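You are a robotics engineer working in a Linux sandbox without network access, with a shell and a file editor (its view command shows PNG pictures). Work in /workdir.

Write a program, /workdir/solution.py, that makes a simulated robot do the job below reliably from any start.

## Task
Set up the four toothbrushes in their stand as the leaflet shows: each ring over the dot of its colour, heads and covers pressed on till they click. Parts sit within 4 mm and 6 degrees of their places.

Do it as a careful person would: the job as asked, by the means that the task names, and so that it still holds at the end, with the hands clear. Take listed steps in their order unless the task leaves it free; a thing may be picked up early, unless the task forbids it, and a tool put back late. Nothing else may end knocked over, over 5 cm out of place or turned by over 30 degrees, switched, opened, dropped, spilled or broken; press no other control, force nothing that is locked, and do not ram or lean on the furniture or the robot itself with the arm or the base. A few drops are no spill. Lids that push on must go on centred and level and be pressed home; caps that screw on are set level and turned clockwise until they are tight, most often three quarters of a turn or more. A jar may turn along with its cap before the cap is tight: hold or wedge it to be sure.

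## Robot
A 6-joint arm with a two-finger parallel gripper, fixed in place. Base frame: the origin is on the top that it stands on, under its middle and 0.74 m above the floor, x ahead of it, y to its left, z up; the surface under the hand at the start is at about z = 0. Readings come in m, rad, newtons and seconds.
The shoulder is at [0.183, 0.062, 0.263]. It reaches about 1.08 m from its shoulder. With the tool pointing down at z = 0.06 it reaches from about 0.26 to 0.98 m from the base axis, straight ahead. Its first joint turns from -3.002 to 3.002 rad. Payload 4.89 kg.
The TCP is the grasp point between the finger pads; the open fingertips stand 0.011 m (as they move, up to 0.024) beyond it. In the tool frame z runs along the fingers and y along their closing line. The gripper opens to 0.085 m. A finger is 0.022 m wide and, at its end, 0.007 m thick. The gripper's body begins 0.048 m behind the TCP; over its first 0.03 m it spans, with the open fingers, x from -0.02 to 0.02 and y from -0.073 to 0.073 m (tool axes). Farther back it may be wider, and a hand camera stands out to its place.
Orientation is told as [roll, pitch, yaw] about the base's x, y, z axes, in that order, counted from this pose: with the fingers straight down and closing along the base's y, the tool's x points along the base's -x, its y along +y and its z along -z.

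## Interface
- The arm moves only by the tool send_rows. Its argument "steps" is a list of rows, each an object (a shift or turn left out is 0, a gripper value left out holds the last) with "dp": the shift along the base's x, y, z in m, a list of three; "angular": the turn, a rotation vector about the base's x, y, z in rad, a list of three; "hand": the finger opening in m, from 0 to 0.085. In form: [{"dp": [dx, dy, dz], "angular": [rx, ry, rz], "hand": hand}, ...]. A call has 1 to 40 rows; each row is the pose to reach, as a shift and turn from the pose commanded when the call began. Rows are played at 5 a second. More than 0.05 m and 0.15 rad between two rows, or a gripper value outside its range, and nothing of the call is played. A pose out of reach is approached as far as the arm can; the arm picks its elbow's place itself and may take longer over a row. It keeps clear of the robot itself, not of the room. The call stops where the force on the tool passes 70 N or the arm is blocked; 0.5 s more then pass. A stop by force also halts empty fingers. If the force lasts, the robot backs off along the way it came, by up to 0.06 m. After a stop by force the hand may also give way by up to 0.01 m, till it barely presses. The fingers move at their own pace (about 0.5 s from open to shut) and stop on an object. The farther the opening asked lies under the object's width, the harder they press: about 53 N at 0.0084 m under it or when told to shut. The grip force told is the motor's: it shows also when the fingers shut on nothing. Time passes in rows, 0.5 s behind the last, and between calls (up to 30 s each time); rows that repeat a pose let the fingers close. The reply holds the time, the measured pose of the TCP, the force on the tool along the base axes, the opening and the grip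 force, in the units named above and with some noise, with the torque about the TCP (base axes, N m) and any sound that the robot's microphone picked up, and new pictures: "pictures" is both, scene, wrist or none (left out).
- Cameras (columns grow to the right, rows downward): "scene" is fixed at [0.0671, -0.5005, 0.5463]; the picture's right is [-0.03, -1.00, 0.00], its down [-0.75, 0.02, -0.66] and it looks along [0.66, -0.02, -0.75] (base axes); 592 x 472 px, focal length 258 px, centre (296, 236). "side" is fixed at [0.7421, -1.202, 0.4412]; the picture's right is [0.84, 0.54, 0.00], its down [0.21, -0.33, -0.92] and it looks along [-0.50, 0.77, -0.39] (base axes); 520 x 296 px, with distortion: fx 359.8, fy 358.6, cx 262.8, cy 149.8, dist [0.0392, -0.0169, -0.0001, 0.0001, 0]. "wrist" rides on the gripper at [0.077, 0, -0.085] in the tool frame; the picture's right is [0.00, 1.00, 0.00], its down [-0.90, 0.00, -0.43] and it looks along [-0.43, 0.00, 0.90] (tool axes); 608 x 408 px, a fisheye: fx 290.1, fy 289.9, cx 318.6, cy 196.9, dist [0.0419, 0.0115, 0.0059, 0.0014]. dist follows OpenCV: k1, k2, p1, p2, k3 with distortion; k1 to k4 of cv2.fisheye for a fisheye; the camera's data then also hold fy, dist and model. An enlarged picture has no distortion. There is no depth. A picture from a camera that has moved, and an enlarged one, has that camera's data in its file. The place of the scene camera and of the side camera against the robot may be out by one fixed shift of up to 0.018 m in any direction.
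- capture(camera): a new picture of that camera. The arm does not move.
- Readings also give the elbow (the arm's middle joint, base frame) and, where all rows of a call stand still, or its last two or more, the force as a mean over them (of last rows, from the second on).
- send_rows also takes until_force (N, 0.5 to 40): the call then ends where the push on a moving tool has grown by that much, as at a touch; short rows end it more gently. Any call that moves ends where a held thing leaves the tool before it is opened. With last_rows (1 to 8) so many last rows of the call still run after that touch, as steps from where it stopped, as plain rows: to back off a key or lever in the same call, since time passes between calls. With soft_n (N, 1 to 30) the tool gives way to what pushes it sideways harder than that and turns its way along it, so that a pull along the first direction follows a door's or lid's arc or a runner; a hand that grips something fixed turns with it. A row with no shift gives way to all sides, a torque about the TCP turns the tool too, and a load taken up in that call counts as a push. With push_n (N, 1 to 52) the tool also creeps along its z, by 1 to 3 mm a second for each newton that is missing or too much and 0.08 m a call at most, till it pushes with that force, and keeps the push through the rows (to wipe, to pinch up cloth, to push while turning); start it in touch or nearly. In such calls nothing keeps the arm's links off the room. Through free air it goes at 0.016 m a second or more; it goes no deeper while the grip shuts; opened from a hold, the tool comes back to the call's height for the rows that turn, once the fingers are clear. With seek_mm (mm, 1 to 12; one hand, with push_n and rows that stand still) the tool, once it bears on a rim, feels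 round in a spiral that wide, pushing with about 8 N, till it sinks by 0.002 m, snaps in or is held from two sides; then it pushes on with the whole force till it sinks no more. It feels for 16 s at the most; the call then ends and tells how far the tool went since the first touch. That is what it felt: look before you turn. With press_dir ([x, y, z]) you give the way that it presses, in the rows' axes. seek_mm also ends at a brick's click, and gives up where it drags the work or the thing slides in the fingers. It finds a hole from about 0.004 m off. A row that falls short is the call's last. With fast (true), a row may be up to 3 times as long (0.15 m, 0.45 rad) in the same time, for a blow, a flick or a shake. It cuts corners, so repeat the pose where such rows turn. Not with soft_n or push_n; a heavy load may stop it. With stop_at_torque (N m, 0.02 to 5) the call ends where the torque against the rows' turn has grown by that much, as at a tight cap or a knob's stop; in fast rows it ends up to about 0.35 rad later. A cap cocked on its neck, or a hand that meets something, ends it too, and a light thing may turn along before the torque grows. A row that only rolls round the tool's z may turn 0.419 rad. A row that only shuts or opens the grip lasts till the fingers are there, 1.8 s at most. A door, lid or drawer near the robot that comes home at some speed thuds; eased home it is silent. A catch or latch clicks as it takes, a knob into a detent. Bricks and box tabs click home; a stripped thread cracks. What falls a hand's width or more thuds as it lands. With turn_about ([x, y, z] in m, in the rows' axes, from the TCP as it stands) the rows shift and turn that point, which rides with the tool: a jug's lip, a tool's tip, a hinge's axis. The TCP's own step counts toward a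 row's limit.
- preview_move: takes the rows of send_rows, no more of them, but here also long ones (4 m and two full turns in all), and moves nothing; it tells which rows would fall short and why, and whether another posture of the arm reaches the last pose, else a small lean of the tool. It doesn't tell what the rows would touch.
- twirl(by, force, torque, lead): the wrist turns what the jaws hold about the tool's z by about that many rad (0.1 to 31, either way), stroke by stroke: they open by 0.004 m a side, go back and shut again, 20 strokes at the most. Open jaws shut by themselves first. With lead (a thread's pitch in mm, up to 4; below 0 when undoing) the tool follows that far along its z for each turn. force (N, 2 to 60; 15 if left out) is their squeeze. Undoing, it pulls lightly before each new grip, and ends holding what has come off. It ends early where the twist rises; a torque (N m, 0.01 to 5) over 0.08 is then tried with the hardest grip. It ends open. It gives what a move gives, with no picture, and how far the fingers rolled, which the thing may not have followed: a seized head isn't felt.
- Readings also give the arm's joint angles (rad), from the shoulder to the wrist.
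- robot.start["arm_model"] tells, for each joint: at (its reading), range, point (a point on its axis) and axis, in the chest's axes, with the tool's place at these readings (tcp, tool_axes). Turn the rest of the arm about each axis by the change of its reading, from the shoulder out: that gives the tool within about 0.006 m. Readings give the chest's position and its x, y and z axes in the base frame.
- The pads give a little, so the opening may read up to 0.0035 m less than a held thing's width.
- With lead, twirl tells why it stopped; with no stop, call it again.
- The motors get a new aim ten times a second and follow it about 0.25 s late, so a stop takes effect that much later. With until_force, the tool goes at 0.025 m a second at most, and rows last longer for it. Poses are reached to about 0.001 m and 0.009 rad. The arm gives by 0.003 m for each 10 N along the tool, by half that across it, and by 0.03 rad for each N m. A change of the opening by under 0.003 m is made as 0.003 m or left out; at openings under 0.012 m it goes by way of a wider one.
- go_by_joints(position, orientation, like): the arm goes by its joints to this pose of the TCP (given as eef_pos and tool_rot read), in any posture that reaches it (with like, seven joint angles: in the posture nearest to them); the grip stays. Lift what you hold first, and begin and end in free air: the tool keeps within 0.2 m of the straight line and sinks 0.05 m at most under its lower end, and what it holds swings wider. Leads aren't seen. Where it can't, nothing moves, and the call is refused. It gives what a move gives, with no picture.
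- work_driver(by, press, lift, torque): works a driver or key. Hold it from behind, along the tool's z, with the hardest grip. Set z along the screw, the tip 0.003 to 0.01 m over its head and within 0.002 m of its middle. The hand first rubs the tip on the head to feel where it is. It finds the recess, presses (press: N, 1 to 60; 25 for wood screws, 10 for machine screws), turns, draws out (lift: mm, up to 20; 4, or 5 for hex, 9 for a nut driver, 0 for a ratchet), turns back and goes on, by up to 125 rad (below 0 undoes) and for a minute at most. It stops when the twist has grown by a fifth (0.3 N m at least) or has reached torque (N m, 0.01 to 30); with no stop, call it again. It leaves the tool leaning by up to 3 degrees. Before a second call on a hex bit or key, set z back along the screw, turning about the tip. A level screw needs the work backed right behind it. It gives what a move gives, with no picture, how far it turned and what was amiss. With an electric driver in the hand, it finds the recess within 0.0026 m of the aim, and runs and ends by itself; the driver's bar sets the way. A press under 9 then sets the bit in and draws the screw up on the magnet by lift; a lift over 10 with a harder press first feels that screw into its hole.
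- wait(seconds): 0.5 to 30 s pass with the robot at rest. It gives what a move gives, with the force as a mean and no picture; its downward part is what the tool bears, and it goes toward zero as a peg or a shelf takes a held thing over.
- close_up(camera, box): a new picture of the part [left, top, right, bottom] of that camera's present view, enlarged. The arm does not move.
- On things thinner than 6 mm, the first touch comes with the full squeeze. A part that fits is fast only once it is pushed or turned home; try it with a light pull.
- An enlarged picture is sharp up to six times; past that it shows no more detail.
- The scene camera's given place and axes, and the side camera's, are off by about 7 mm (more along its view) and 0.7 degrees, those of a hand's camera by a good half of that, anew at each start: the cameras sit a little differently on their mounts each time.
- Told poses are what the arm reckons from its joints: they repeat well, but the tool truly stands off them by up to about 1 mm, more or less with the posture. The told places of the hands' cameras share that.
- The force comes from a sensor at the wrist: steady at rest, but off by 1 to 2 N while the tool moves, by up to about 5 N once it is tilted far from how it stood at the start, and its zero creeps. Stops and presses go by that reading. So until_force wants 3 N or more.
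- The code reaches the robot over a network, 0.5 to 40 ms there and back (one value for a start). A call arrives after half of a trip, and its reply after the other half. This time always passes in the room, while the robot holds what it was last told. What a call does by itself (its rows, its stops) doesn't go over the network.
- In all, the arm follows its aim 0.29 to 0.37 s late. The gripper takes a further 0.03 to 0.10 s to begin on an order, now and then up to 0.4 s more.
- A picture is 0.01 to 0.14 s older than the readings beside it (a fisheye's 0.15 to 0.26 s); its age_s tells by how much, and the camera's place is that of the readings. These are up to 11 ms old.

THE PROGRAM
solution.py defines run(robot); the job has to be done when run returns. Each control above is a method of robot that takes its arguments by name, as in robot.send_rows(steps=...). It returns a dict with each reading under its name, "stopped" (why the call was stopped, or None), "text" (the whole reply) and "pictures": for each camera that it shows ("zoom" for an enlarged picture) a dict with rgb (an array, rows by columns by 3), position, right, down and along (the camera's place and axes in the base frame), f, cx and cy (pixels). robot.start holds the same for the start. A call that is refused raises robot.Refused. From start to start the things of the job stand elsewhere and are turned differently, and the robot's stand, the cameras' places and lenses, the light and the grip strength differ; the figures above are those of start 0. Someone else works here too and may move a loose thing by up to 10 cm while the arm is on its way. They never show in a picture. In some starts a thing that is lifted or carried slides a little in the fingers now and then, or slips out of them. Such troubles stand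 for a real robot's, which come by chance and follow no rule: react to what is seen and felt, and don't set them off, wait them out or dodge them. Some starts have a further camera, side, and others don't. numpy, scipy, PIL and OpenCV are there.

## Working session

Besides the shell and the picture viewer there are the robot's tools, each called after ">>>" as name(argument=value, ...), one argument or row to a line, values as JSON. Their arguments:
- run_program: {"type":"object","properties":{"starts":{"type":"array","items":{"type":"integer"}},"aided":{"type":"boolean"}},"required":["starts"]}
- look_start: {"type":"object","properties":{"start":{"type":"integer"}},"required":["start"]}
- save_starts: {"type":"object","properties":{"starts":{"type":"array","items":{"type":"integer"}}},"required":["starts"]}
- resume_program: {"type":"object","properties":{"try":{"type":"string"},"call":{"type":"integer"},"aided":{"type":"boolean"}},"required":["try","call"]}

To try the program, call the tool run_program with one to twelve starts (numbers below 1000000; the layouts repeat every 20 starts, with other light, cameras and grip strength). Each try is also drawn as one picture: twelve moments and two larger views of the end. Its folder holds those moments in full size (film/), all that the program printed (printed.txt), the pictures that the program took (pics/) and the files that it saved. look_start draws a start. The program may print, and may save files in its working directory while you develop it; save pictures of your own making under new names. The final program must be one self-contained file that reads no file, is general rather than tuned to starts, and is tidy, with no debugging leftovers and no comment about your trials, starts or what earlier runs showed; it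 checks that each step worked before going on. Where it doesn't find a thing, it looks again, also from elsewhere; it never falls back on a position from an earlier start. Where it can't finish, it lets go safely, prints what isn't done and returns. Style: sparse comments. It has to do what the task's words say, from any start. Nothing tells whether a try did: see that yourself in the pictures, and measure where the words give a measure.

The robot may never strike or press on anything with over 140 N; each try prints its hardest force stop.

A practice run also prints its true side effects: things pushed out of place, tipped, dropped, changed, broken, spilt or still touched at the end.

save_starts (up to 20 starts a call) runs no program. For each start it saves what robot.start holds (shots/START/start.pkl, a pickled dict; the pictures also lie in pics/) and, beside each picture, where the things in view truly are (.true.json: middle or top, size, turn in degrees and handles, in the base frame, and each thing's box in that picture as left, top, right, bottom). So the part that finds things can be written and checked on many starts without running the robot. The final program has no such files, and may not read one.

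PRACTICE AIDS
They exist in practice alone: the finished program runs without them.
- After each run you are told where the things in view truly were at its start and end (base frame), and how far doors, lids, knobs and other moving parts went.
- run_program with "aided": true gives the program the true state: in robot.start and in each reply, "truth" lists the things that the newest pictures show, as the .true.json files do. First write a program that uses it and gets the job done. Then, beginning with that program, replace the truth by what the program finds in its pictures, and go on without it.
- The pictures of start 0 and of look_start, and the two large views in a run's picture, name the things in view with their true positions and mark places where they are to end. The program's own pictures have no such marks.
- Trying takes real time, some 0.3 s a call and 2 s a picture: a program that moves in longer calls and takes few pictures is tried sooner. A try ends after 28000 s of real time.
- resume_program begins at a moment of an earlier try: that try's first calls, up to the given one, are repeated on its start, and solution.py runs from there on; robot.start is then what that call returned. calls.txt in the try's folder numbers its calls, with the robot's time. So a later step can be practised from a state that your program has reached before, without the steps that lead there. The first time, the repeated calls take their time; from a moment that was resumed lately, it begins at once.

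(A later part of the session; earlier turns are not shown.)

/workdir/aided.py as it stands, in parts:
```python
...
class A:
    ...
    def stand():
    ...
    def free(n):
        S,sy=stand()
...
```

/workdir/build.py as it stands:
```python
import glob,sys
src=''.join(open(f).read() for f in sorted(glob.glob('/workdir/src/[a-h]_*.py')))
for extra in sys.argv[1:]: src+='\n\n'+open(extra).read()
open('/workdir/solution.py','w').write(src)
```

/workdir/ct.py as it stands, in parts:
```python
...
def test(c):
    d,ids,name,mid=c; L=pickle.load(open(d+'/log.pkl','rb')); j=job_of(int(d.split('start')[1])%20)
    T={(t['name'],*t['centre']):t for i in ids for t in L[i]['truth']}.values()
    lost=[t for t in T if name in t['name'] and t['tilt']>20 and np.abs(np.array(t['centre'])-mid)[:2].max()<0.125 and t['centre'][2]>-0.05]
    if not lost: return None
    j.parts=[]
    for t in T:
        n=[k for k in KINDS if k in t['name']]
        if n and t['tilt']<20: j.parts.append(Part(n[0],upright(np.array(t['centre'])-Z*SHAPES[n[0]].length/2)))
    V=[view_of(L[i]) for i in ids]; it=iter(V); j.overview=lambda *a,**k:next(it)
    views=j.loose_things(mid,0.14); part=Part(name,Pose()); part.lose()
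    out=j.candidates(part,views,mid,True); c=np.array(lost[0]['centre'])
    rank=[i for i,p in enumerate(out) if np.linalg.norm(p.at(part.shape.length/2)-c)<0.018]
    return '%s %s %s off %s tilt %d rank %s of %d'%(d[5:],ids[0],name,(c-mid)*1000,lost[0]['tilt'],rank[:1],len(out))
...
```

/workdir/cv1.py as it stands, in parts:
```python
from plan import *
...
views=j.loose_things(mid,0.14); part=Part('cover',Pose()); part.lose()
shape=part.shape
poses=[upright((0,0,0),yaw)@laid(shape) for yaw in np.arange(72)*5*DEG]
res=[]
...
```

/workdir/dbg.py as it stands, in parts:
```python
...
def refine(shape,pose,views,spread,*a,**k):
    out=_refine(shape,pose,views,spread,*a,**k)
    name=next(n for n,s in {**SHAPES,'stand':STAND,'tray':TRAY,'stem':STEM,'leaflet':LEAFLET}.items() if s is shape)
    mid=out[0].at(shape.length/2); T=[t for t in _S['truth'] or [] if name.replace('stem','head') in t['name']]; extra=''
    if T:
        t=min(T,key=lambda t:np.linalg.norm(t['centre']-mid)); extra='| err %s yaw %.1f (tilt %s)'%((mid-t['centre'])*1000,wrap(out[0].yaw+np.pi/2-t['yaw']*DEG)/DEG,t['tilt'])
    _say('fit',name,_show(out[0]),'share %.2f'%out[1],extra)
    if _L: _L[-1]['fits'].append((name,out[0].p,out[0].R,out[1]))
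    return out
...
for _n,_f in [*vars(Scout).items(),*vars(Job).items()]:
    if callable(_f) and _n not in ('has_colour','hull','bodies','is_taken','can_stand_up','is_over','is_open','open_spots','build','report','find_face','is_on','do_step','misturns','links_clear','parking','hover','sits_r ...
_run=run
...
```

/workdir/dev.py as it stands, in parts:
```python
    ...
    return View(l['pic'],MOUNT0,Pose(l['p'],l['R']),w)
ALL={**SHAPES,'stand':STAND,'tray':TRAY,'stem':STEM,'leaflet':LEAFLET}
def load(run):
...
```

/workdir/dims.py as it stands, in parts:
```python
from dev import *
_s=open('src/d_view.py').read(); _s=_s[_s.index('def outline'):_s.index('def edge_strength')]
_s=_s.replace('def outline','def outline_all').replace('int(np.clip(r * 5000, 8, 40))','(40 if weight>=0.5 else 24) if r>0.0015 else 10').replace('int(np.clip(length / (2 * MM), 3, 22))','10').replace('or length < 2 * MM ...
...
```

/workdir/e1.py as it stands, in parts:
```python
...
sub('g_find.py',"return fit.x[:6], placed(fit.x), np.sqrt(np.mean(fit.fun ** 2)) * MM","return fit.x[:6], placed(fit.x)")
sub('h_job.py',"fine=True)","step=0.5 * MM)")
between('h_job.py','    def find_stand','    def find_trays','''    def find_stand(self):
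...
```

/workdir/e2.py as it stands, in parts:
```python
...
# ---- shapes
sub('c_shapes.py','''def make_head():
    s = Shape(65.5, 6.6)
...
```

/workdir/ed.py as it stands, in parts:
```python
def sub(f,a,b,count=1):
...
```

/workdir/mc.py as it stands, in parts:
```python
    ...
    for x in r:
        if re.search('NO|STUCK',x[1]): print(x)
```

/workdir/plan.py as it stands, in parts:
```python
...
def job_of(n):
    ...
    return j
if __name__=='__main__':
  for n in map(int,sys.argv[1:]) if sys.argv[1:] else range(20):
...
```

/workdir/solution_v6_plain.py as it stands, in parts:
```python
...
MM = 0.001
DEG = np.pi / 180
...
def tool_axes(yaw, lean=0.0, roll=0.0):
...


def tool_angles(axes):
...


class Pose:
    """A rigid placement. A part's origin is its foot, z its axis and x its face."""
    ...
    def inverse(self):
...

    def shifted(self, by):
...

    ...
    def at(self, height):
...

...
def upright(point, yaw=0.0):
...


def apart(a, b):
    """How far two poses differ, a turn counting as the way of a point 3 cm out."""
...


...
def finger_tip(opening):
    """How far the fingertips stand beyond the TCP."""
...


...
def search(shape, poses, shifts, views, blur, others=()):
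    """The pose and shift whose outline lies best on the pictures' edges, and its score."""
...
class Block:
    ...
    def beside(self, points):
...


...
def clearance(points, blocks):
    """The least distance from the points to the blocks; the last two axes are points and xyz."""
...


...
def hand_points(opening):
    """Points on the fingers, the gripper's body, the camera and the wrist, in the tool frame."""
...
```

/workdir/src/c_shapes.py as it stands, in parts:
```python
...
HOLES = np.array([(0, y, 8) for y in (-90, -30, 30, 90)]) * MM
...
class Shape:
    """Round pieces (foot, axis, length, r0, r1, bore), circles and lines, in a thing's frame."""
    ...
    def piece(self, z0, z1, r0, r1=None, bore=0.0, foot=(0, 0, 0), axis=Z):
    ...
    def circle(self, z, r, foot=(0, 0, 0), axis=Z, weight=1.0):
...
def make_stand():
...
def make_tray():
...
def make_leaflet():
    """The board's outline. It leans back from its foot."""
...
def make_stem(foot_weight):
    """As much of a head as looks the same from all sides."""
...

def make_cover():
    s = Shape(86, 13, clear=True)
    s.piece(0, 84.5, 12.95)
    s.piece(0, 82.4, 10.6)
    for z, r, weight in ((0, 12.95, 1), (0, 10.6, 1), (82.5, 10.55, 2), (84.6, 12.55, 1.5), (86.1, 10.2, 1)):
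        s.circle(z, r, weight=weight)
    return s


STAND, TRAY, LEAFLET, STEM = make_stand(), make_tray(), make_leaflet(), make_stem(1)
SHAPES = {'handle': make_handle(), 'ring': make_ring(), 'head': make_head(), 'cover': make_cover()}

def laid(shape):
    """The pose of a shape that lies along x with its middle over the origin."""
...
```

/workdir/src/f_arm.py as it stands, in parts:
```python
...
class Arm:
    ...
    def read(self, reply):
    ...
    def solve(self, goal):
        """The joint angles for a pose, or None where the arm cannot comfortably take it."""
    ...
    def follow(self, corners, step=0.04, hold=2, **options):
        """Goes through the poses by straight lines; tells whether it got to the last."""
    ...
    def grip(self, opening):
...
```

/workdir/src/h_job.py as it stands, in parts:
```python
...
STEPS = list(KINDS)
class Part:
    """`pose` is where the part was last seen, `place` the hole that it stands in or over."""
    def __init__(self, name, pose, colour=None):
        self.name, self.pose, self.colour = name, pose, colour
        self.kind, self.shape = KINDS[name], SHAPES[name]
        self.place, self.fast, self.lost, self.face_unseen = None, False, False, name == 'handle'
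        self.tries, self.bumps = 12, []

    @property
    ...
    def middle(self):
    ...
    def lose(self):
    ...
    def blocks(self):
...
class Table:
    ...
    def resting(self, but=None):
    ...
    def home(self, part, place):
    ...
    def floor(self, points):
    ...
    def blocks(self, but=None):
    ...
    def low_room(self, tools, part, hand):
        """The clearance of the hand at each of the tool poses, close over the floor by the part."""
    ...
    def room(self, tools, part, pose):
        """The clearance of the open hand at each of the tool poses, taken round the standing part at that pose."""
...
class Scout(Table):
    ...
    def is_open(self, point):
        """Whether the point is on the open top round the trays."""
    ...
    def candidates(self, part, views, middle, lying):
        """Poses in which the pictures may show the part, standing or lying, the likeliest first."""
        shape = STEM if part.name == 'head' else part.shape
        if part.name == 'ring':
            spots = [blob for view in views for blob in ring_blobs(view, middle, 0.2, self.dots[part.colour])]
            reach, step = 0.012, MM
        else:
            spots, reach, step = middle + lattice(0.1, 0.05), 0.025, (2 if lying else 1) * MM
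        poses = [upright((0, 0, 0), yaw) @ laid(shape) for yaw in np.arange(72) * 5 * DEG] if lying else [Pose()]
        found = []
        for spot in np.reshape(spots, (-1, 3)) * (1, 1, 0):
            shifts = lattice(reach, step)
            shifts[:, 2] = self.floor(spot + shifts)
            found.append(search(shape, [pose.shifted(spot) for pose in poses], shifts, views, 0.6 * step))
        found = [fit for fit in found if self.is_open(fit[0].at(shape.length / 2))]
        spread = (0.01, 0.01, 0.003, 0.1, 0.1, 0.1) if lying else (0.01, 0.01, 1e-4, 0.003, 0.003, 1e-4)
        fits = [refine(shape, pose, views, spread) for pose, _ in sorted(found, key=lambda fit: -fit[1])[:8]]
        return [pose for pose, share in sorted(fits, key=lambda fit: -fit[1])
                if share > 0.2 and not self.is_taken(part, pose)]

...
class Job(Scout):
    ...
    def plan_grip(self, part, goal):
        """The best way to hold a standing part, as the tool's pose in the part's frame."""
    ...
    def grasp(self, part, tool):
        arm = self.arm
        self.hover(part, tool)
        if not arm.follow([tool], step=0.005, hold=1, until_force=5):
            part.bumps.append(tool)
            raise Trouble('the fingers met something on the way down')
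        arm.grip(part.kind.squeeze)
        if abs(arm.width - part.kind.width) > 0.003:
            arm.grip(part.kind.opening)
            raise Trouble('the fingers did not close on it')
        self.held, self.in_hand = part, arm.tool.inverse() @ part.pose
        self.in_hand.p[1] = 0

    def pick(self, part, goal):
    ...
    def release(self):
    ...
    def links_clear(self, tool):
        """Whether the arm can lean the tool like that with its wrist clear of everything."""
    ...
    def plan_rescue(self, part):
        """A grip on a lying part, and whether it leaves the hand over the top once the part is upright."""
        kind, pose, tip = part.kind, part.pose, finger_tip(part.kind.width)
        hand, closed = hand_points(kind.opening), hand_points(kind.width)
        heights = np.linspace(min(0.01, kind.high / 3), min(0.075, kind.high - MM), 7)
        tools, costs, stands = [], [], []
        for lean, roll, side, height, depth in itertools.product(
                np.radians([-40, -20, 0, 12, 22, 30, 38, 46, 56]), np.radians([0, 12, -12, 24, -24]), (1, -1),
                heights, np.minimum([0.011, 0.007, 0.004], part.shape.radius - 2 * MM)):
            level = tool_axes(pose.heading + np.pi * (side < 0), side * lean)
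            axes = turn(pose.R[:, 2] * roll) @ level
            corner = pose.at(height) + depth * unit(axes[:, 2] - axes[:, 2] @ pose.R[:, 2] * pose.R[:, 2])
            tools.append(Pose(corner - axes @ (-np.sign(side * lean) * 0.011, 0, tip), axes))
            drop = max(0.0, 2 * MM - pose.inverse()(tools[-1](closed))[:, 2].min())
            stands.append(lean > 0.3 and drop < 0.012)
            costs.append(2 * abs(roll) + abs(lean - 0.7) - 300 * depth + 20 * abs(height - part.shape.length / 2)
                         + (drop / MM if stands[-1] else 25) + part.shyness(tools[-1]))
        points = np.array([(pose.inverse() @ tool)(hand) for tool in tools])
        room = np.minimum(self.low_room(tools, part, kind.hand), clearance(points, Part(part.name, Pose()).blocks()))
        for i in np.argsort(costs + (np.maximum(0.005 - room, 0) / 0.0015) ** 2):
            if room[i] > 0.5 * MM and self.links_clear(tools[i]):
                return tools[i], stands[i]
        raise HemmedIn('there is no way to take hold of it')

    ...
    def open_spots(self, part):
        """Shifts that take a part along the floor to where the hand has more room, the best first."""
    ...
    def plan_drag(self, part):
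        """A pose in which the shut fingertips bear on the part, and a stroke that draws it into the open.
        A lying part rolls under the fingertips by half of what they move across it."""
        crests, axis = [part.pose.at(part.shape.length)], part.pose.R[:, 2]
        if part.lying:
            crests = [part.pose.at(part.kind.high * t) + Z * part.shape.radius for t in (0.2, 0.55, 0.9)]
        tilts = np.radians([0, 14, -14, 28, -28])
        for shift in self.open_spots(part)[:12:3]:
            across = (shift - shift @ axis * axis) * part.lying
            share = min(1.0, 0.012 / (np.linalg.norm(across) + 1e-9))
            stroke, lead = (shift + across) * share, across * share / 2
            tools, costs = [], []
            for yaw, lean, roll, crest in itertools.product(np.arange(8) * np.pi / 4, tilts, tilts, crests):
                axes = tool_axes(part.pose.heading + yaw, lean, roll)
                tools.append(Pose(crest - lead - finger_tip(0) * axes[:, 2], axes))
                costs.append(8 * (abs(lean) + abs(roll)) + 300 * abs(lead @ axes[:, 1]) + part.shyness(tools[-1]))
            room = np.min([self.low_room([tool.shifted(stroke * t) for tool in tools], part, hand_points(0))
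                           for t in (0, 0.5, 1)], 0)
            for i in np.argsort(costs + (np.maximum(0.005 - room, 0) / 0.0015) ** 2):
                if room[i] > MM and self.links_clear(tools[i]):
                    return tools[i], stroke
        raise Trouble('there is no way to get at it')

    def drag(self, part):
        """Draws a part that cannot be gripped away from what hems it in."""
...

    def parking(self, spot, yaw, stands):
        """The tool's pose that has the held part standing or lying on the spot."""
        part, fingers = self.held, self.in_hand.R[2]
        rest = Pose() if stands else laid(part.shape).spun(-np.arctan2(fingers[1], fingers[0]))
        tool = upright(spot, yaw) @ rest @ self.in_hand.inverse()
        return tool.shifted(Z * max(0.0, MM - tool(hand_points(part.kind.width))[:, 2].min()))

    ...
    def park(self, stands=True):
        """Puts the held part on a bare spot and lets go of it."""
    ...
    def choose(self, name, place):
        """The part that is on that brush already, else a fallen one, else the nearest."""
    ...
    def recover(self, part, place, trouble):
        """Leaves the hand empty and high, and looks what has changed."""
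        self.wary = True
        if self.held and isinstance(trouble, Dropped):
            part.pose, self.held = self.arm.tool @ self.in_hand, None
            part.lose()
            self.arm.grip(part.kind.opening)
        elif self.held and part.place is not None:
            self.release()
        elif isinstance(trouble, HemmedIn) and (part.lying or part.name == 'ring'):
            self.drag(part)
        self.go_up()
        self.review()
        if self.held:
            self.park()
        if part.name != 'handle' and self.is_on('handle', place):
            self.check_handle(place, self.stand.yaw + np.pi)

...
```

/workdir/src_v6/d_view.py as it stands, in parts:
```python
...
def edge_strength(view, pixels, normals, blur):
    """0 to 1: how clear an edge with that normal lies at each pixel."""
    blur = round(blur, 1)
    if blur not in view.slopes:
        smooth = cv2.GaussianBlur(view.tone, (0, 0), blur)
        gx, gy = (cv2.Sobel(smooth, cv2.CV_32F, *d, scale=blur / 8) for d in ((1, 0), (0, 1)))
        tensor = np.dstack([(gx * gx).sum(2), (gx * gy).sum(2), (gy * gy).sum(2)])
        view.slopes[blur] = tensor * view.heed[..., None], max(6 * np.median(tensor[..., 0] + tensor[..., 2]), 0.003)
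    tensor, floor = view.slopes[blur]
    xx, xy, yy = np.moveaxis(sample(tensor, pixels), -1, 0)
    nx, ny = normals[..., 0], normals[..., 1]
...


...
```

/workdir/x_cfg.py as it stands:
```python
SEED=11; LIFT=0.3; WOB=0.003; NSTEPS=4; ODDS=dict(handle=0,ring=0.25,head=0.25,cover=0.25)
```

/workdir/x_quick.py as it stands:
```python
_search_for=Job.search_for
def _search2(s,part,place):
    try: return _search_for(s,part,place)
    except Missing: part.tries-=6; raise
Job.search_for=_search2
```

```bash
cd /workdir; cat > /tmp/e.py <<'EOF'
from ed import *
sub('c_shapes.py','''STAND, TRAY, LEAFLET, STEM = make_stand(), make_tray(), make_leaflet(), make_stem(1)
''','''def make_tube():
    """As much of a cover as shows from afar."""
    s = Shape(86, 13, clear=True)
    s.piece(0, 84.5, 12.95)
    for z in (0, 85):
        s.circle(z, 12.8, weight=0.4)
    return s


STAND, TRAY, LEAFLET, STEM, TUBE = make_stand(), make_tray(), make_leaflet(), make_stem(1), make_tube()
''')
sub('h_job.py','''        shape = STEM if part.name == 'head' else part.shape
''','''        shape = STEM if part.name == 'head' else TUBE if part.name == 'cover' and lying else part.shape
''')
sub('h_job.py','''        found = [fit for fit in found if self.is_open(fit[0].at(shape.length / 2))]
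''','')
sub('h_job.py','''        fits = [refine(shape, pose, views, spread) for pose, _ in sorted(found, key=lambda fit: -fit[1])[:8]]
''','''        fits = [refine(shape, pose, views, spread) for pose, _ in found if self.is_open(pose.at(shape.length / 2))]
''')
EOF
./go.sh; sed -i "s/'stem':STEM,/'stem':STEM,'tube':TUBE,/" dbg.py dev.py; sed -i "s/name.replace('stem','head')/name.replace('stem','head').replace('tube','cover')/" dbg.py; sed -i 's/^shape=part.shape/shape=TUBE/' cv1.py; python3 cv1.py | head -8; (time python3 ct.py 031 032 033 053 > /tmp/ct_new.txt) 2>&1 | grep real; grep -v 'rank \[0\]' /tmp/ct_new.txt; grep cover /tmp/ct_new.txt
```

```text
built
[ 333.7 -160.3   17.4] 115 0.395 share 0.29 True
[ 431.7 -114.3   13. ] 95 0.378 share 0.33 True
[ 433.7 -134.3   13. ] -85 0.338 share 0.36 True
[ 269.7 -208.3   13. ] 95 0.335 share 0.18 True
[ 335.7 -166.3   17.4] -65 0.333 share 0.26 True
[255.7 -84.3  13. ] 90 0.331 share 0.13 True
[255.7 -82.3  13. ] -90 0.330 share 0.14 True
[ 285.7 -120.3   17.4] 95 0.320 share 0.16 True
real	4m55.737s
031_start11 281 head off [ -40.9 -100.7    6. ] tilt 94 rank [1] of 11
031_start7 90 head off [-37.9 -70.1  11. ] tilt 90 rank [1] of 14
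032_start1 23 handle off [-13.7 -60.2  69. ] tilt 31 rank [] of 1
032_start1 189 handle off [  0.2 -36.9  69. ] tilt 31 rank [] of 2
032_start3 155 cover off [ 21.5 117.1  26. ] tilt 71 rank [1] of 9
032_start3 167 cover off [ 53.5 -50.9  13. ] tilt 90 rank [1] of 15
032_start3 219 cover off [-23.1 -12.1  13. ] tilt 90 rank [1] of 13
033_start4 204 cover off [90.3  3.6 20. ] tilt 95 rank [] of 9
053_start2 86 head off [47.1 91.3  7. ] tilt 90 rank [4] of 16
032_start3 155 cover off [ 21.5 117.1  26. ] tilt 71 rank [1] of 9
032_start3 167 cover off [ 53.5 -50.9  13. ] tilt 90 rank [1] of 15
032_start3 219 cover off [-23.1 -12.1  13. ] tilt 90 rank [1] of 13
033_start4 104 cover off [-22.7 -59.5  20. ] tilt 95 rank [0] of 12
033_start4 179 cover off [-22.7 -59.5  20. ] tilt 95 rank [0] of 12
033_start4 204 cover off [90.3  3.6 20. ] tilt 95 rank [] of 9
053_start10 127 cover off [-63.8  69.6  13. ] tilt 90 rank [0] of 17
053_start13 92 cover off [-79.5 -22.4  13. ] tilt 90 rank [0] of 8
```

```bash
cd /workdir; cat > /tmp/e.py <<'EOF'
from ed import *
import re
s=open('/workdir/src/c_shapes.py').read()
s=s[:s.index('def make_tube():')]+s[s.index('STAND, TRAY, LEAFLET, STEM, TUBE'):].replace('STEM, TUBE = make_stand(), make_tray(), make_leaflet(), make_stem(1), make_tube()','STEM = make_stand(), make_tray(), make_leaflet(), make_stem(1)')
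open('/workdir/src/c_shapes.py','w').write(s)
sub('h_job.py',"STEM if part.name == 'head' else TUBE if part.name == 'cover' and lying else part.shape","STEM if part.name == 'head' else part.shape")
sub('d_view.py','''        view.slopes[blur] = tensor * view.heed[..., None], max(6 * np.median(tensor[..., 0] + tensor[..., 2]), 0.003)
''','''        heed = cv2.erode(view.heed, None, iterations=int(2 * blur) - 2)
        view.slopes[blur] = tensor * heed[..., None], max(6 * np.median(tensor[..., 0] + tensor[..., 2]), 0.003)
''')
EOF
./go.sh; sed -i "s/'tube':TUBE,//" dbg.py dev.py; python3 build.py dbg.py; diff src/c_shapes.py src_v6/c_shapes.py; sed -i 's/^shape=TUBE/shape=part.shape/' cv1.py; python3 cv1.py | head -8; (time python3 ct.py 031 032 033 053 > /tmp/ct_new.txt) 2>&1 | grep real; grep -v 'rank \[0\]' /tmp/ct_new.txt; grep cover /tmp/ct_new.txt
```

```text
built
12d11
< BOARD = Pose(4.5 * MM * Z, turn(-30 * DEG * Y))
51,57d49
< def make_leaflet():
<     """The board's outline. It leans back from its foot."""
<     s, corners = Shape(264, 0, clear=True), BOARD([(0, -0.21, 0), (0, 0.21, 0), (0, 0.21, 0.3), (0, -0.21, 0.3)])
<     s.lines = [corners[[i, i - 1]] for i in range(4)]
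<     return s
< 
< 
109c101
< STAND, TRAY, LEAFLET, STEM = make_stand(), make_tray(), make_leaflet(), make_stem(1)
---
> STAND, TRAY, STEM = make_stand(), make_tray(), make_stem(1)
[343.7 -22.3  13. ] -90 0.367 share 0.13 True
[ 237.7 -192.3   13. ] 5 0.351 share 0.11 True
[309.7 -96.3  17.4] -175 0.346 share 0.12 True
[ 319.7 -182.3   17.4] -175 0.338 share 0.16 True
[ 319.7 -184.3   17.4] -175 0.338 share 0.14 True
[309.7 -82.3  17.4] -175 0.332 share 0.13 True
[395.7 -16.3  13. ] -95 0.325 share 0.13 True
[ 237.7 -182.3   13. ] 5 0.318 share 0.13 True
real	6m7.466s
031_start11 281 head off [ -40.9 -100.7    6. ] tilt 94 rank [1] of 10
031_start7 90 head off [-37.9 -70.1  11. ] tilt 90 rank [1] of 14
032_start1 23 handle off [-13.7 -60.2  69. ] tilt 31 rank [] of 0
032_start1 189 handle off [  0.2 -36.9  69. ] tilt 31 rank [] of 0
032_start3 155 cover off [ 21.5 117.1  26. ] tilt 71 rank [] of 2
033_start4 104 cover off [-22.7 -59.5  20. ] tilt 95 rank [2] of 7
033_start4 179 cover off [-22.7 -59.5  20. ] tilt 95 rank [3] of 8
033_start4 204 cover off [90.3  3.6 20. ] tilt 95 rank [] of 3
053_start2 86 head off [47.1 91.3  7. ] tilt 90 rank [3] of 12
032_start3 155 cover off [ 21.5 117.1  26. ] tilt 71 rank [] of 2
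032_start3 167 cover off [ 53.5 -50.9  13. ] tilt 90 rank [0] of 8
032_start3 219 cover off [-23.1 -12.1  13. ] tilt 90 rank [0] of 7
033_start4 104 cover off [-22.7 -59.5  20. ] tilt 95 rank [2] of 7
033_start4 179 cover off [-22.7 -59.5  20. ] tilt 95 rank [3] of 8
033_start4 204 cover off [90.3  3.6 20. ] tilt 95 rank [] of 3
053_start10 127 cover off [-63.8  69.6  13. ] tilt 90 rank [0] of 5
053_start13 92 cover off [-79.5 -22.4  13. ] tilt 90 rank [0] of 3
```

```bash
cd /workdir; cat > /tmp/e.py <<'EOF'
from ed import *
sub('d_view.py','''        heed = cv2.erode(view.heed, None, iterations=int(2 * blur) - 2)
        view.slopes[blur] = tensor * heed[..., None], max(''','''        view.slopes[blur] = tensor * view.heed[..., None], max(''')
sub('c_shapes.py','def make_cover():','def make_cover(end_weight):')
sub('c_shapes.py','''        s.circle(z, r, weight=weight)
''','''        s.circle(z, r, weight=weight * end_weight)
''')
sub('c_shapes.py',"'cover': make_cover()}","'cover': make_cover(1)}")
sub('c_shapes.py',"STAND, TRAY, LEAFLET, STEM = make_stand(), make_tray(), make_leaflet(), make_stem(1)","STAND, TRAY, LEAFLET, STEM, TUBE = make_stand(), make_tray(), make_leaflet(), make_stem(1), make_cover(0.35)")
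sub('h_job.py',"STEM if part.name == 'head' else part.shape","STEM if part.name == 'head' else TUBE if part.name == 'cover' and lying else part.shape")
EOF
./go.sh; sed -i "s/'stem':STEM,/'stem':STEM,'tube':TUBE,/" dbg.py dev.py; python3 build.py dbg.py; sed -i 's/^shape=part.shape/shape=TUBE/' cv1.py; python3 cv1.py | head -12; sed -i "s/    if not lost: return None/    if not lost or name not in __import__('os').environ.get('N',name): return None/" ct.py; N=cover python3 ct.py 032 033 053
```

```text
built
[ 331.7 -162.3   17.4] -65 0.348 share 0.19 True
[343.7 -22.3  13. ] -90 0.338 share 0.14 True
[ 335.7 -160.3   17.4] -65 0.327 share 0.31 True
[399.7 -98.3  17.4] 95 0.327 share 0.16 True
[309.7 -82.3  17.4] -175 0.316 share 0.13 True
[309.7 -84.3  17.4] -170 0.315 share 0.16 True
[ 283.7 -112.3   17.4] 95 0.299 share 0.14 True
[ 267.7 -186.3   13. ] -85 0.298 share 0.14 True
[ 267.7 -182.3   13. ] 95 0.288 share 0.12 True
[365.7 -50.3  13. ] 5 0.284 share 0.11 True
[397.7 -16.3  13. ] -95 0.280 share 0.11 True
[ 291.7 -186.3   17.4] -85 0.273 share 0.10 True
032_start3 155 cover off [ 21.5 117.1  26. ] tilt 71 rank [0] of 5
032_start3 167 cover off [ 53.5 -50.9  13. ] tilt 90 rank [0] of 10
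032_start3 219 cover off [-23.1 -12.1  13. ] tilt 90 rank [0] of 4
033_start4 104 cover off [-22.7 -59.5  20. ] tilt 95 rank [0] of 3
033_start4 179 cover off [-22.7 -59.5  20. ] tilt 95 rank [0] of 4
033_start4 204 cover off [90.3  3.6 20. ] tilt 95 rank [] of 4
053_start10 127 cover off [-63.8  69.6  13. ] tilt 90 rank [0] of 4
053_start13 92 cover off [-79.5 -22.4  13. ] tilt 90 rank [0] of 3
```

```bash
cd /workdir; cat > /tmp/e.py <<'EOF'
from ed import *
sub('h_job.py','''        self.tries, self.bumps = 12, []
''','''        self.tries, self.bumps, self.margin = 12, [], 0.5 * MM
''')
sub('h_job.py','''        if not arm.follow([tool], step=0.005, hold=1, until_force=5):
            part.bumps.append(tool)
''','''        if not (arm.follow([tool], step=0.005, hold=1, until_force=5) or part.lying and apart(arm.tool, tool) < 0.0035):
            part.bumps.append(tool)
            part.margin = min(part.margin + 1.5 * MM, 5 * MM)
''')
sub('h_job.py','''        room = np.minimum(self.low_room(tools, part, kind.hand), clearance(points, Part(part.name, Pose()).blocks()))
        for i in np.argsort(costs + (np.maximum(0.005 - room, 0) / 0.0015) ** 2):
            if room[i] > 0.5 * MM and self.links_clear(tools[i]):
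''','''        free, room = clearance(points, Part(part.name, Pose()).blocks()), self.low_room(tools, part, kind.hand)
        for i in np.argsort(costs + (np.maximum(0.005 - np.minimum(free, room), 0) / 0.0015) ** 2):
            if free[i] > 0.5 * MM and room[i] > part.margin and self.links_clear(tools[i]):
''')
sub('h_job.py','''    def parking(self, spot, yaw, stands):
''','''    def hindrance(self, part):
        """A loose, standing part that keeps the hand from a lying one, if moving such parts would help."""
        loose, tool = [other for other in self.resting(part) if other.place is None and not other.lying], None
        for other in loose:
            other.lost = True
        with suppress(HemmedIn):
            tool, _ = self.plan_rescue(part)
        for other in loose:
            other.lost = False
        return tool and min(loose, default=None, key=lambda other: clearance(tool(part.kind.hand), other.blocks()))

    def make_room(self, part):
        if part.lying and (other := self.hindrance(part)):
            self.pick(other, other.pose)
            self.park()
        else:
            self.drag(part)

    def parking(self, spot, yaw, stands):
''')
sub('h_job.py','''            part.pose, self.held = self.arm.tool @ self.in_hand, None
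            part.lose()
            self.arm.grip(part.kind.opening)
        elif self.held and part.place is not None:
            self.release()
        elif isinstance(trouble, HemmedIn) and (part.lying or part.name == 'ring'):
            self.drag(part)
''','''            fallen, self.held = self.held, None
            fallen.pose = self.arm.tool @ self.in_hand
            fallen.lose()
            self.arm.grip(fallen.kind.opening)
        elif self.held and self.held.place is not None:
            self.release()
        elif isinstance(trouble, HemmedIn) and (part.lying or part.name == 'ring'):
            self.make_room(part)
''')
EOF
./go.sh
cat > mc2.py <<'EOF'
# offline Monte Carlo of the rescue planners for heads, covers and handles, with make_room
from plan import *
import collections,re
from multiprocessing import Pool
class Stop(Exception): pass
def setup(lay,name,rng):
    j=job_of(lay); order=np.argsort(-np.linalg.norm(j.stand(HOLES)-j.trays[0].p,axis=1)); k=rng.integers(4)
    for n in STEPS[:STEPS.index(name)+1]:
        for place in order[:k if n==name else 4]:
            p=j.choose(n,place); p.pose,p.place,p.fast=j.home(p,place),place,p.kind.clicks
    return j,j.choose(name,order[k]),order[k]
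def gap(j,part,pose):
    axis=np.linspace(pose.p,pose.at(min(part.shape.length,0.112)),24)
    return min([w.beside(axis).min() for w in j.blocks(part) if w.top>j.floor(pose.at(0.03))+MM])-part.shape.radius
def parked(j,part,tool,stands):
    top=tool.shifted(0.2*Z); js=j.arm.solve(top)
    if js is None: top=tool; js=j.arm.solve(tool)
    j.arm.tool=j.arm.aim=top; j.arm.joints=js; j.held,j.in_hand=part,tool.inverse()@part.pose; goals=[]
    def tr(g): goals.append(g); raise Stop
    j.travel=tr; j.go_up=lambda:None
    try: j.park(stands)
    except Stop: pass
    finally: j.held=None
    part.pose=goals[0].shifted(-0.2*Z)@j.in_hand
    if stands: part.pose=upright(part.pose.p*(1,1,0),part.pose.yaw)
def trial(a):
    lay,name,kind,seed=a; rng=np.random.default_rng(seed); j,part,place=setup(lay,name,rng); r=part.shape.radius
    tray=j.trays[name!='handle']; part.margin=MARGIN*MM
    for _ in range(9999):
        if kind=='stand': mid=j.stand((rng.choice([-1,1])*(0.039+r+rng.uniform(0,0.01)),rng.uniform(-0.12,0.12),0)); yaw=j.stand.yaw+np.pi/2+np.pi*rng.integers(2)+rng.normal(0,0.15)
        elif kind=='tray': mid=tray((rng.uniform(-0.07,0.07),rng.uniform(-0.12,0.12),0)); yaw=rng.uniform(0,7)
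        elif kind=='pegs': mid=tray((0.038+rng.choice([-1,1])*(r+0.003),rng.uniform(-0.09,0.09),0)); yaw=tray.yaw+np.pi/2+np.pi*rng.integers(2)+rng.normal(0,0.03)
        mid=mid*(1,1,0); mid[2]=j.floor(mid); part.pose=upright(mid,yaw)@laid(part.shape)
        if gap(j,part,part.pose)>-0.001 and j.is_open(part.middle): break
    else: return (name,kind),'skip',a
    log=''; where=(part.middle[:2]*1000).round()
    for it in range(8):
        try:
            try: tool,stands=j.plan_rescue(part)
            except HemmedIn:
                if other:=j.hindrance(part):
                    log+='m'; parked(j,other,other.pose@j.plan_grip(other,other.pose),True); continue
                tool,stroke=j.plan_drag(part); part.bumps.append(tool); log+='d'
                ax=part.pose.R[:,2]; move=(stroke@ax*ax+stroke)/2
                for s in range(10):
                    new=part.pose.shifted(move/10)
                    if gap(j,part,new)<-0.0015: break
                    part.pose=new
                continue
            parked(j,part,tool,stands); log+='S' if stands else 'l'
            if stands:
                j.plan_grip(part,j.home(part,place))
                for o in j.parts:
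                    if o.place is None and o is not part and o.pose.p[2]==0 and o.name!='ring': j.plan_grip(o,j.home(o,place))
                return (name,kind),log,a,where
        except Trouble as e: return (name,kind),log+'NO:'+str(e),a,where
    return (name,kind),log+'STUCK',a,where
MARGIN=float(__import__('os').environ.get('M',0.5))
if __name__=='__main__':
    n=int(sys.argv[1]); kinds=[tuple(k.split(':')) for k in sys.argv[2].split(',')]
    with Pool(2) as p: r=p.map(trial,[(i%20,*k,i) for k in kinds for i in range(n)],1)
    for k in kinds: print(k,dict(collections.Counter(x[1] for x in r if x[0]==k)))
    for x in r:
        if re.search('NO|STUCK',x[1]): print(x)
EOF
time python3 mc2.py 20 head:pegs,head:tray,head:stand,cover:tray,cover:stand
```

```text
built
Still running in the background as job /tmp/bash_jobs.1000/69e94a9b0f7c (pid 11497).
```

```bash
J=/tmp/bash_jobs.1000/69e94a9b0f7c; cat $J/rc 2>/dev/null; cat $J/stdout $J/stderr; ps aux | grep mc2 | head -5; cd /workdir; cp solution_v6_plain.py solution.py; grep -n 'def hindrance\|def make_room\|part.margin' src/h_job.py
```

```text
0
built
('head', 'pegs') {'mS': 9, 'S': 2, 'mlS': 4, 'mmS': 3, 'lS': 2}
('head', 'tray') {'NO:there is no way to get at it': 1, 'mmS': 2, 'mS': 5, 'lS': 3, 'S': 4, 'mmlS': 1, 'dS': 1, 'dlS': 1, 'mmmS': 1, 'mmmlS': 1}
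('head', 'stand') {'dlS': 1, 'ddS': 1, 'dddlS': 1, 'NO:there is no way to get at it': 14, 'ddddddddSTUCK': 3}
('cover', 'tray') {'S': 14, 'lS': 6}
('cover', 'stand') {'lS': 1, 'S': 3, 'dlS': 4, 'dddS': 1, 'NO:there is no way to get at it': 4, 'dS': 5, 'ddlS': 1, 'ddS': 1}
(('head', 'tray'), 'NO:there is no way to get at it', (0, 'head', 'tray', 0), array([ 254., -320.]))
(('head', 'stand'), 'NO:there is no way to get at it', (3, 'head', 'stand', 3), array([ 280., -579.]))
(('head', 'stand'), 'NO:there is no way to get at it', (4, 'head', 'stand', 4), array([ 293., -521.]))
(('head', 'stand'), 'NO:there is no way to get at it', (5, 'head', 'stand', 5), array([ 471., -556.]))
(('head', 'stand'), 'NO:there is no way to get at it', (6, 'head', 'stand', 6), array([ 256., -570.]))
(('head', 'stand'), 'ddddddddSTUCK', (7, 'head', 'stand', 7), array([ 440., -511.]))
(('head', 'stand'), 'NO:there is no way to get at it', (8, 'head', 'stand', 8), array([ 375., -549.]))
(('head', 'stand'), 'NO:there is no way to get at it', (9, 'head', 'stand', 9), array([ 305., -521.]))
(('head', 'stand'), 'NO:there is no way to get at it', (10, 'head', 'stand', 10), array([ 362., -426.]))
(('head', 'stand'), 'NO:there is no way to get at it', (11, 'head', 'stand', 11), array([ 347., -515.]))
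(('head', 'stand'), 'NO:there is no way to get at it', (12, 'head', 'stand', 12), array([ 374., -624.]))
(('head', 'stand'), 'NO:there is no way to get at it', (13, 'head', 'stand', 13), array([ 437., -505.]))
(('head', 'stand'), 'NO:there is no way to get at it', (14, 'head', 'stand', 14), array([ 412., -470.]))
(('head', 'stand'), 'ddddddddSTUCK', (15, 'head', 'stand', 15), array([ 292., -544.]))
(('head', 'stand'), 'NO:there is no way to get at it', (16, 'head', 'stand', 16), array([ 249., -463.]))
(('head', 'stand'), 'NO:there is no way to get at it', (17, 'head', 'stand', 17), array([ 327., -562.]))
(('head', 'stand'), 'NO:there is no way to get at it', (18, 'head', 'stand', 18), array([ 298., -596.]))
(('head', 'stand'), 'ddddddddSTUCK', (19, 'head', 'stand', 19), array([ 459., -552.]))
(('cover', 'stand'), 'NO:there is no way to get at it', (4, 'cover', 'stand', 4), array([ 288., -526.]))
(('cover', 'stand'), 'NO:there is no way to get at it', (6, 'cover', 'stand', 6), array([ 252., -574.]))
(('cover', 'stand'), 'NO:there is no way to get at it', (9, 'cover', 'stand', 9), array([ 300., -517.]))
(('cover', 'stand'), 'NO:there is no way to get at it', (16, 'cover', 'stand', 16), array([ 244., -467.]))

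real	11m3.726s
user	21m23.243s
sys	0m16.323s
agent    11538  0.0  0.0   4320  2684 ?        S    18:27   0:00 grep mc2
618:            part.margin = min(part.margin + 1.5 * MM, 5 * MM)
703:            if free[i] > 0.5 * MM and room[i] > part.margin and self.links_clear(tools[i]):
775:    def hindrance(self, part):
786:    def make_room(self, part):
```

```bash
cd /workdir; cat > /tmp/e.py <<'EOF'
from ed import *
sub('h_job.py','''        for shift in self.open_spots(part)[:12:3]:
''','''        for early, shift in itertools.product((0.5, 0), self.open_spots(part)[:12:3]):
''')
sub('h_job.py','''(shift + across) * share, across * share / 2
''','''(shift + across) * share, across * share * early
''')
EOF
./go.sh; cp solution_v6_plain.py solution.py; cat > d1.py <<'EOF'
from mc2 import *
for lay in (4,5,8):
    rng=np.random.default_rng(lay); j,part,place=setup(lay,'head',rng); r=part.shape.radius
    mid=j.stand((rng.choice([-1,1])*(0.039+r+0.002),rng.uniform(-0.1,0.1),0)); mid[2]=0; part.pose=upright(mid,j.stand.yaw+np.pi/2)@laid(part.shape)
    t=time.time(); sp=j.open_spots(part); print(lay,j.stand.inverse()(mid)*1000,len(sp),(sp[:12:3]@j.stand.R*1000).round().tolist(),'%.1fs'%(time.time()-t))
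    crest=part.pose.at(0.012)+Z*r; res=[]
    for yaw,lean,roll in itertools.product(np.arange(8)*np.pi/4,np.radians([0,14,-14,28,-28,40,-40]),np.radians([0,14,-14,28,-28,40,-40])):
        axes=tool_axes(part.pose.heading+yaw,lean,roll); tool=Pose(crest-finger_tip(0)*axes[:,2],axes)
        res.append((j.low_room([tool],part,hand_points(0))[0],np.round(np.array([yaw,lean,roll])/DEG).tolist(),tool))
    for room,a,tool in sorted(res,key=lambda r:-r[0])[:8]: print('   %.1f'%(room*1000),a,j.arm.solve(tool) is not None,j.links_clear(tool))
    try: t=time.time(); tool,stroke=j.plan_drag(part); print('  plan',tool_angles(tool.R)/DEG,stroke@j.stand.R*1000,time.time()-t)
    except Trouble as e: print('  ',e)
EOF
timeout 500 python3 d1.py
```

```text
built
4 [47.6   2.27  0.  ] 285 [[45.0, -0.0, 0.0], [43.0, 25.0, 0.0], [48.0, -13.0, 0.0], [60.0, -0.0, 0.0]] 2.3s
   4.2 [0.0, -28.0, 40.0] False False
   4.2 [180.0, 28.0, -40.0] True True
   4.2 [180.0, 0.0, -40.0] True True
   4.2 [0.0, 14.0, 40.0] False False
   4.2 [0.0, 40.0, 40.0] False False
   4.2 [180.0, -14.0, -40.0] True True
   4.2 [180.0, 40.0, -40.0] True True
   4.2 [0.0, 0.0, 40.0] False False
  plan [-47. -14. -28.] [24. -0.  0.] 10.751539707183838
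5 [47.6  61.59  0.  ] 309 [[43.0, 12.0, 0.0], [40.0, -0.0, 0.0], [50.0, -0.0, 0.0], [52.0, -30.0, 0.0]] 2.3s
   4.2 [180.0, 40.0, -40.0] False False
   4.2 [0.0, -28.0, 40.0] True False
   4.2 [180.0, 28.0, -40.0] True False
   4.2 [0.0, 14.0, 40.0] True True
   4.2 [180.0, -14.0, -40.0] True True
   4.2 [0.0, 0.0, 40.0] True True
   4.2 [180.0, 0.0, -40.0] True True
   4.2 [0.0, -14.0, 40.0] True True
  plan [-113.    0.  -28.] [24.    3.22 -0.  ] 10.529635906219482
8 [-47.6   97.46   0.  ] 294 [[-40.0, 0.0, 0.0], [-43.0, -12.0, 0.0], [-48.0, 13.0, 0.0], [-42.0, 42.0, 0.0]] 2.4s
   4.2 [180.0, 40.0, 40.0] True False
   4.2 [0.0, -28.0, -40.0] True False
   4.2 [180.0, 28.0, 40.0] True False
   4.2 [0.0, 0.0, -40.0] True False
   4.2 [0.0, 14.0, -40.0] True False
   4.2 [180.0, 0.0, 40.0] True False
   4.2 [180.0, -14.0, 40.0] True False
   4.2 [0.0, -14.0, -40.0] True False
   there is no way to get at it
```

```bash
cd /workdir; sed -i "s/'can_stand_up',/'can_stand_up','far_first',/" dbg.py; python3 build.py dbg.py x_cfg.py x_drop.py x_quick.py && python3 -c "import solution" && echo built
```

```text
built
```

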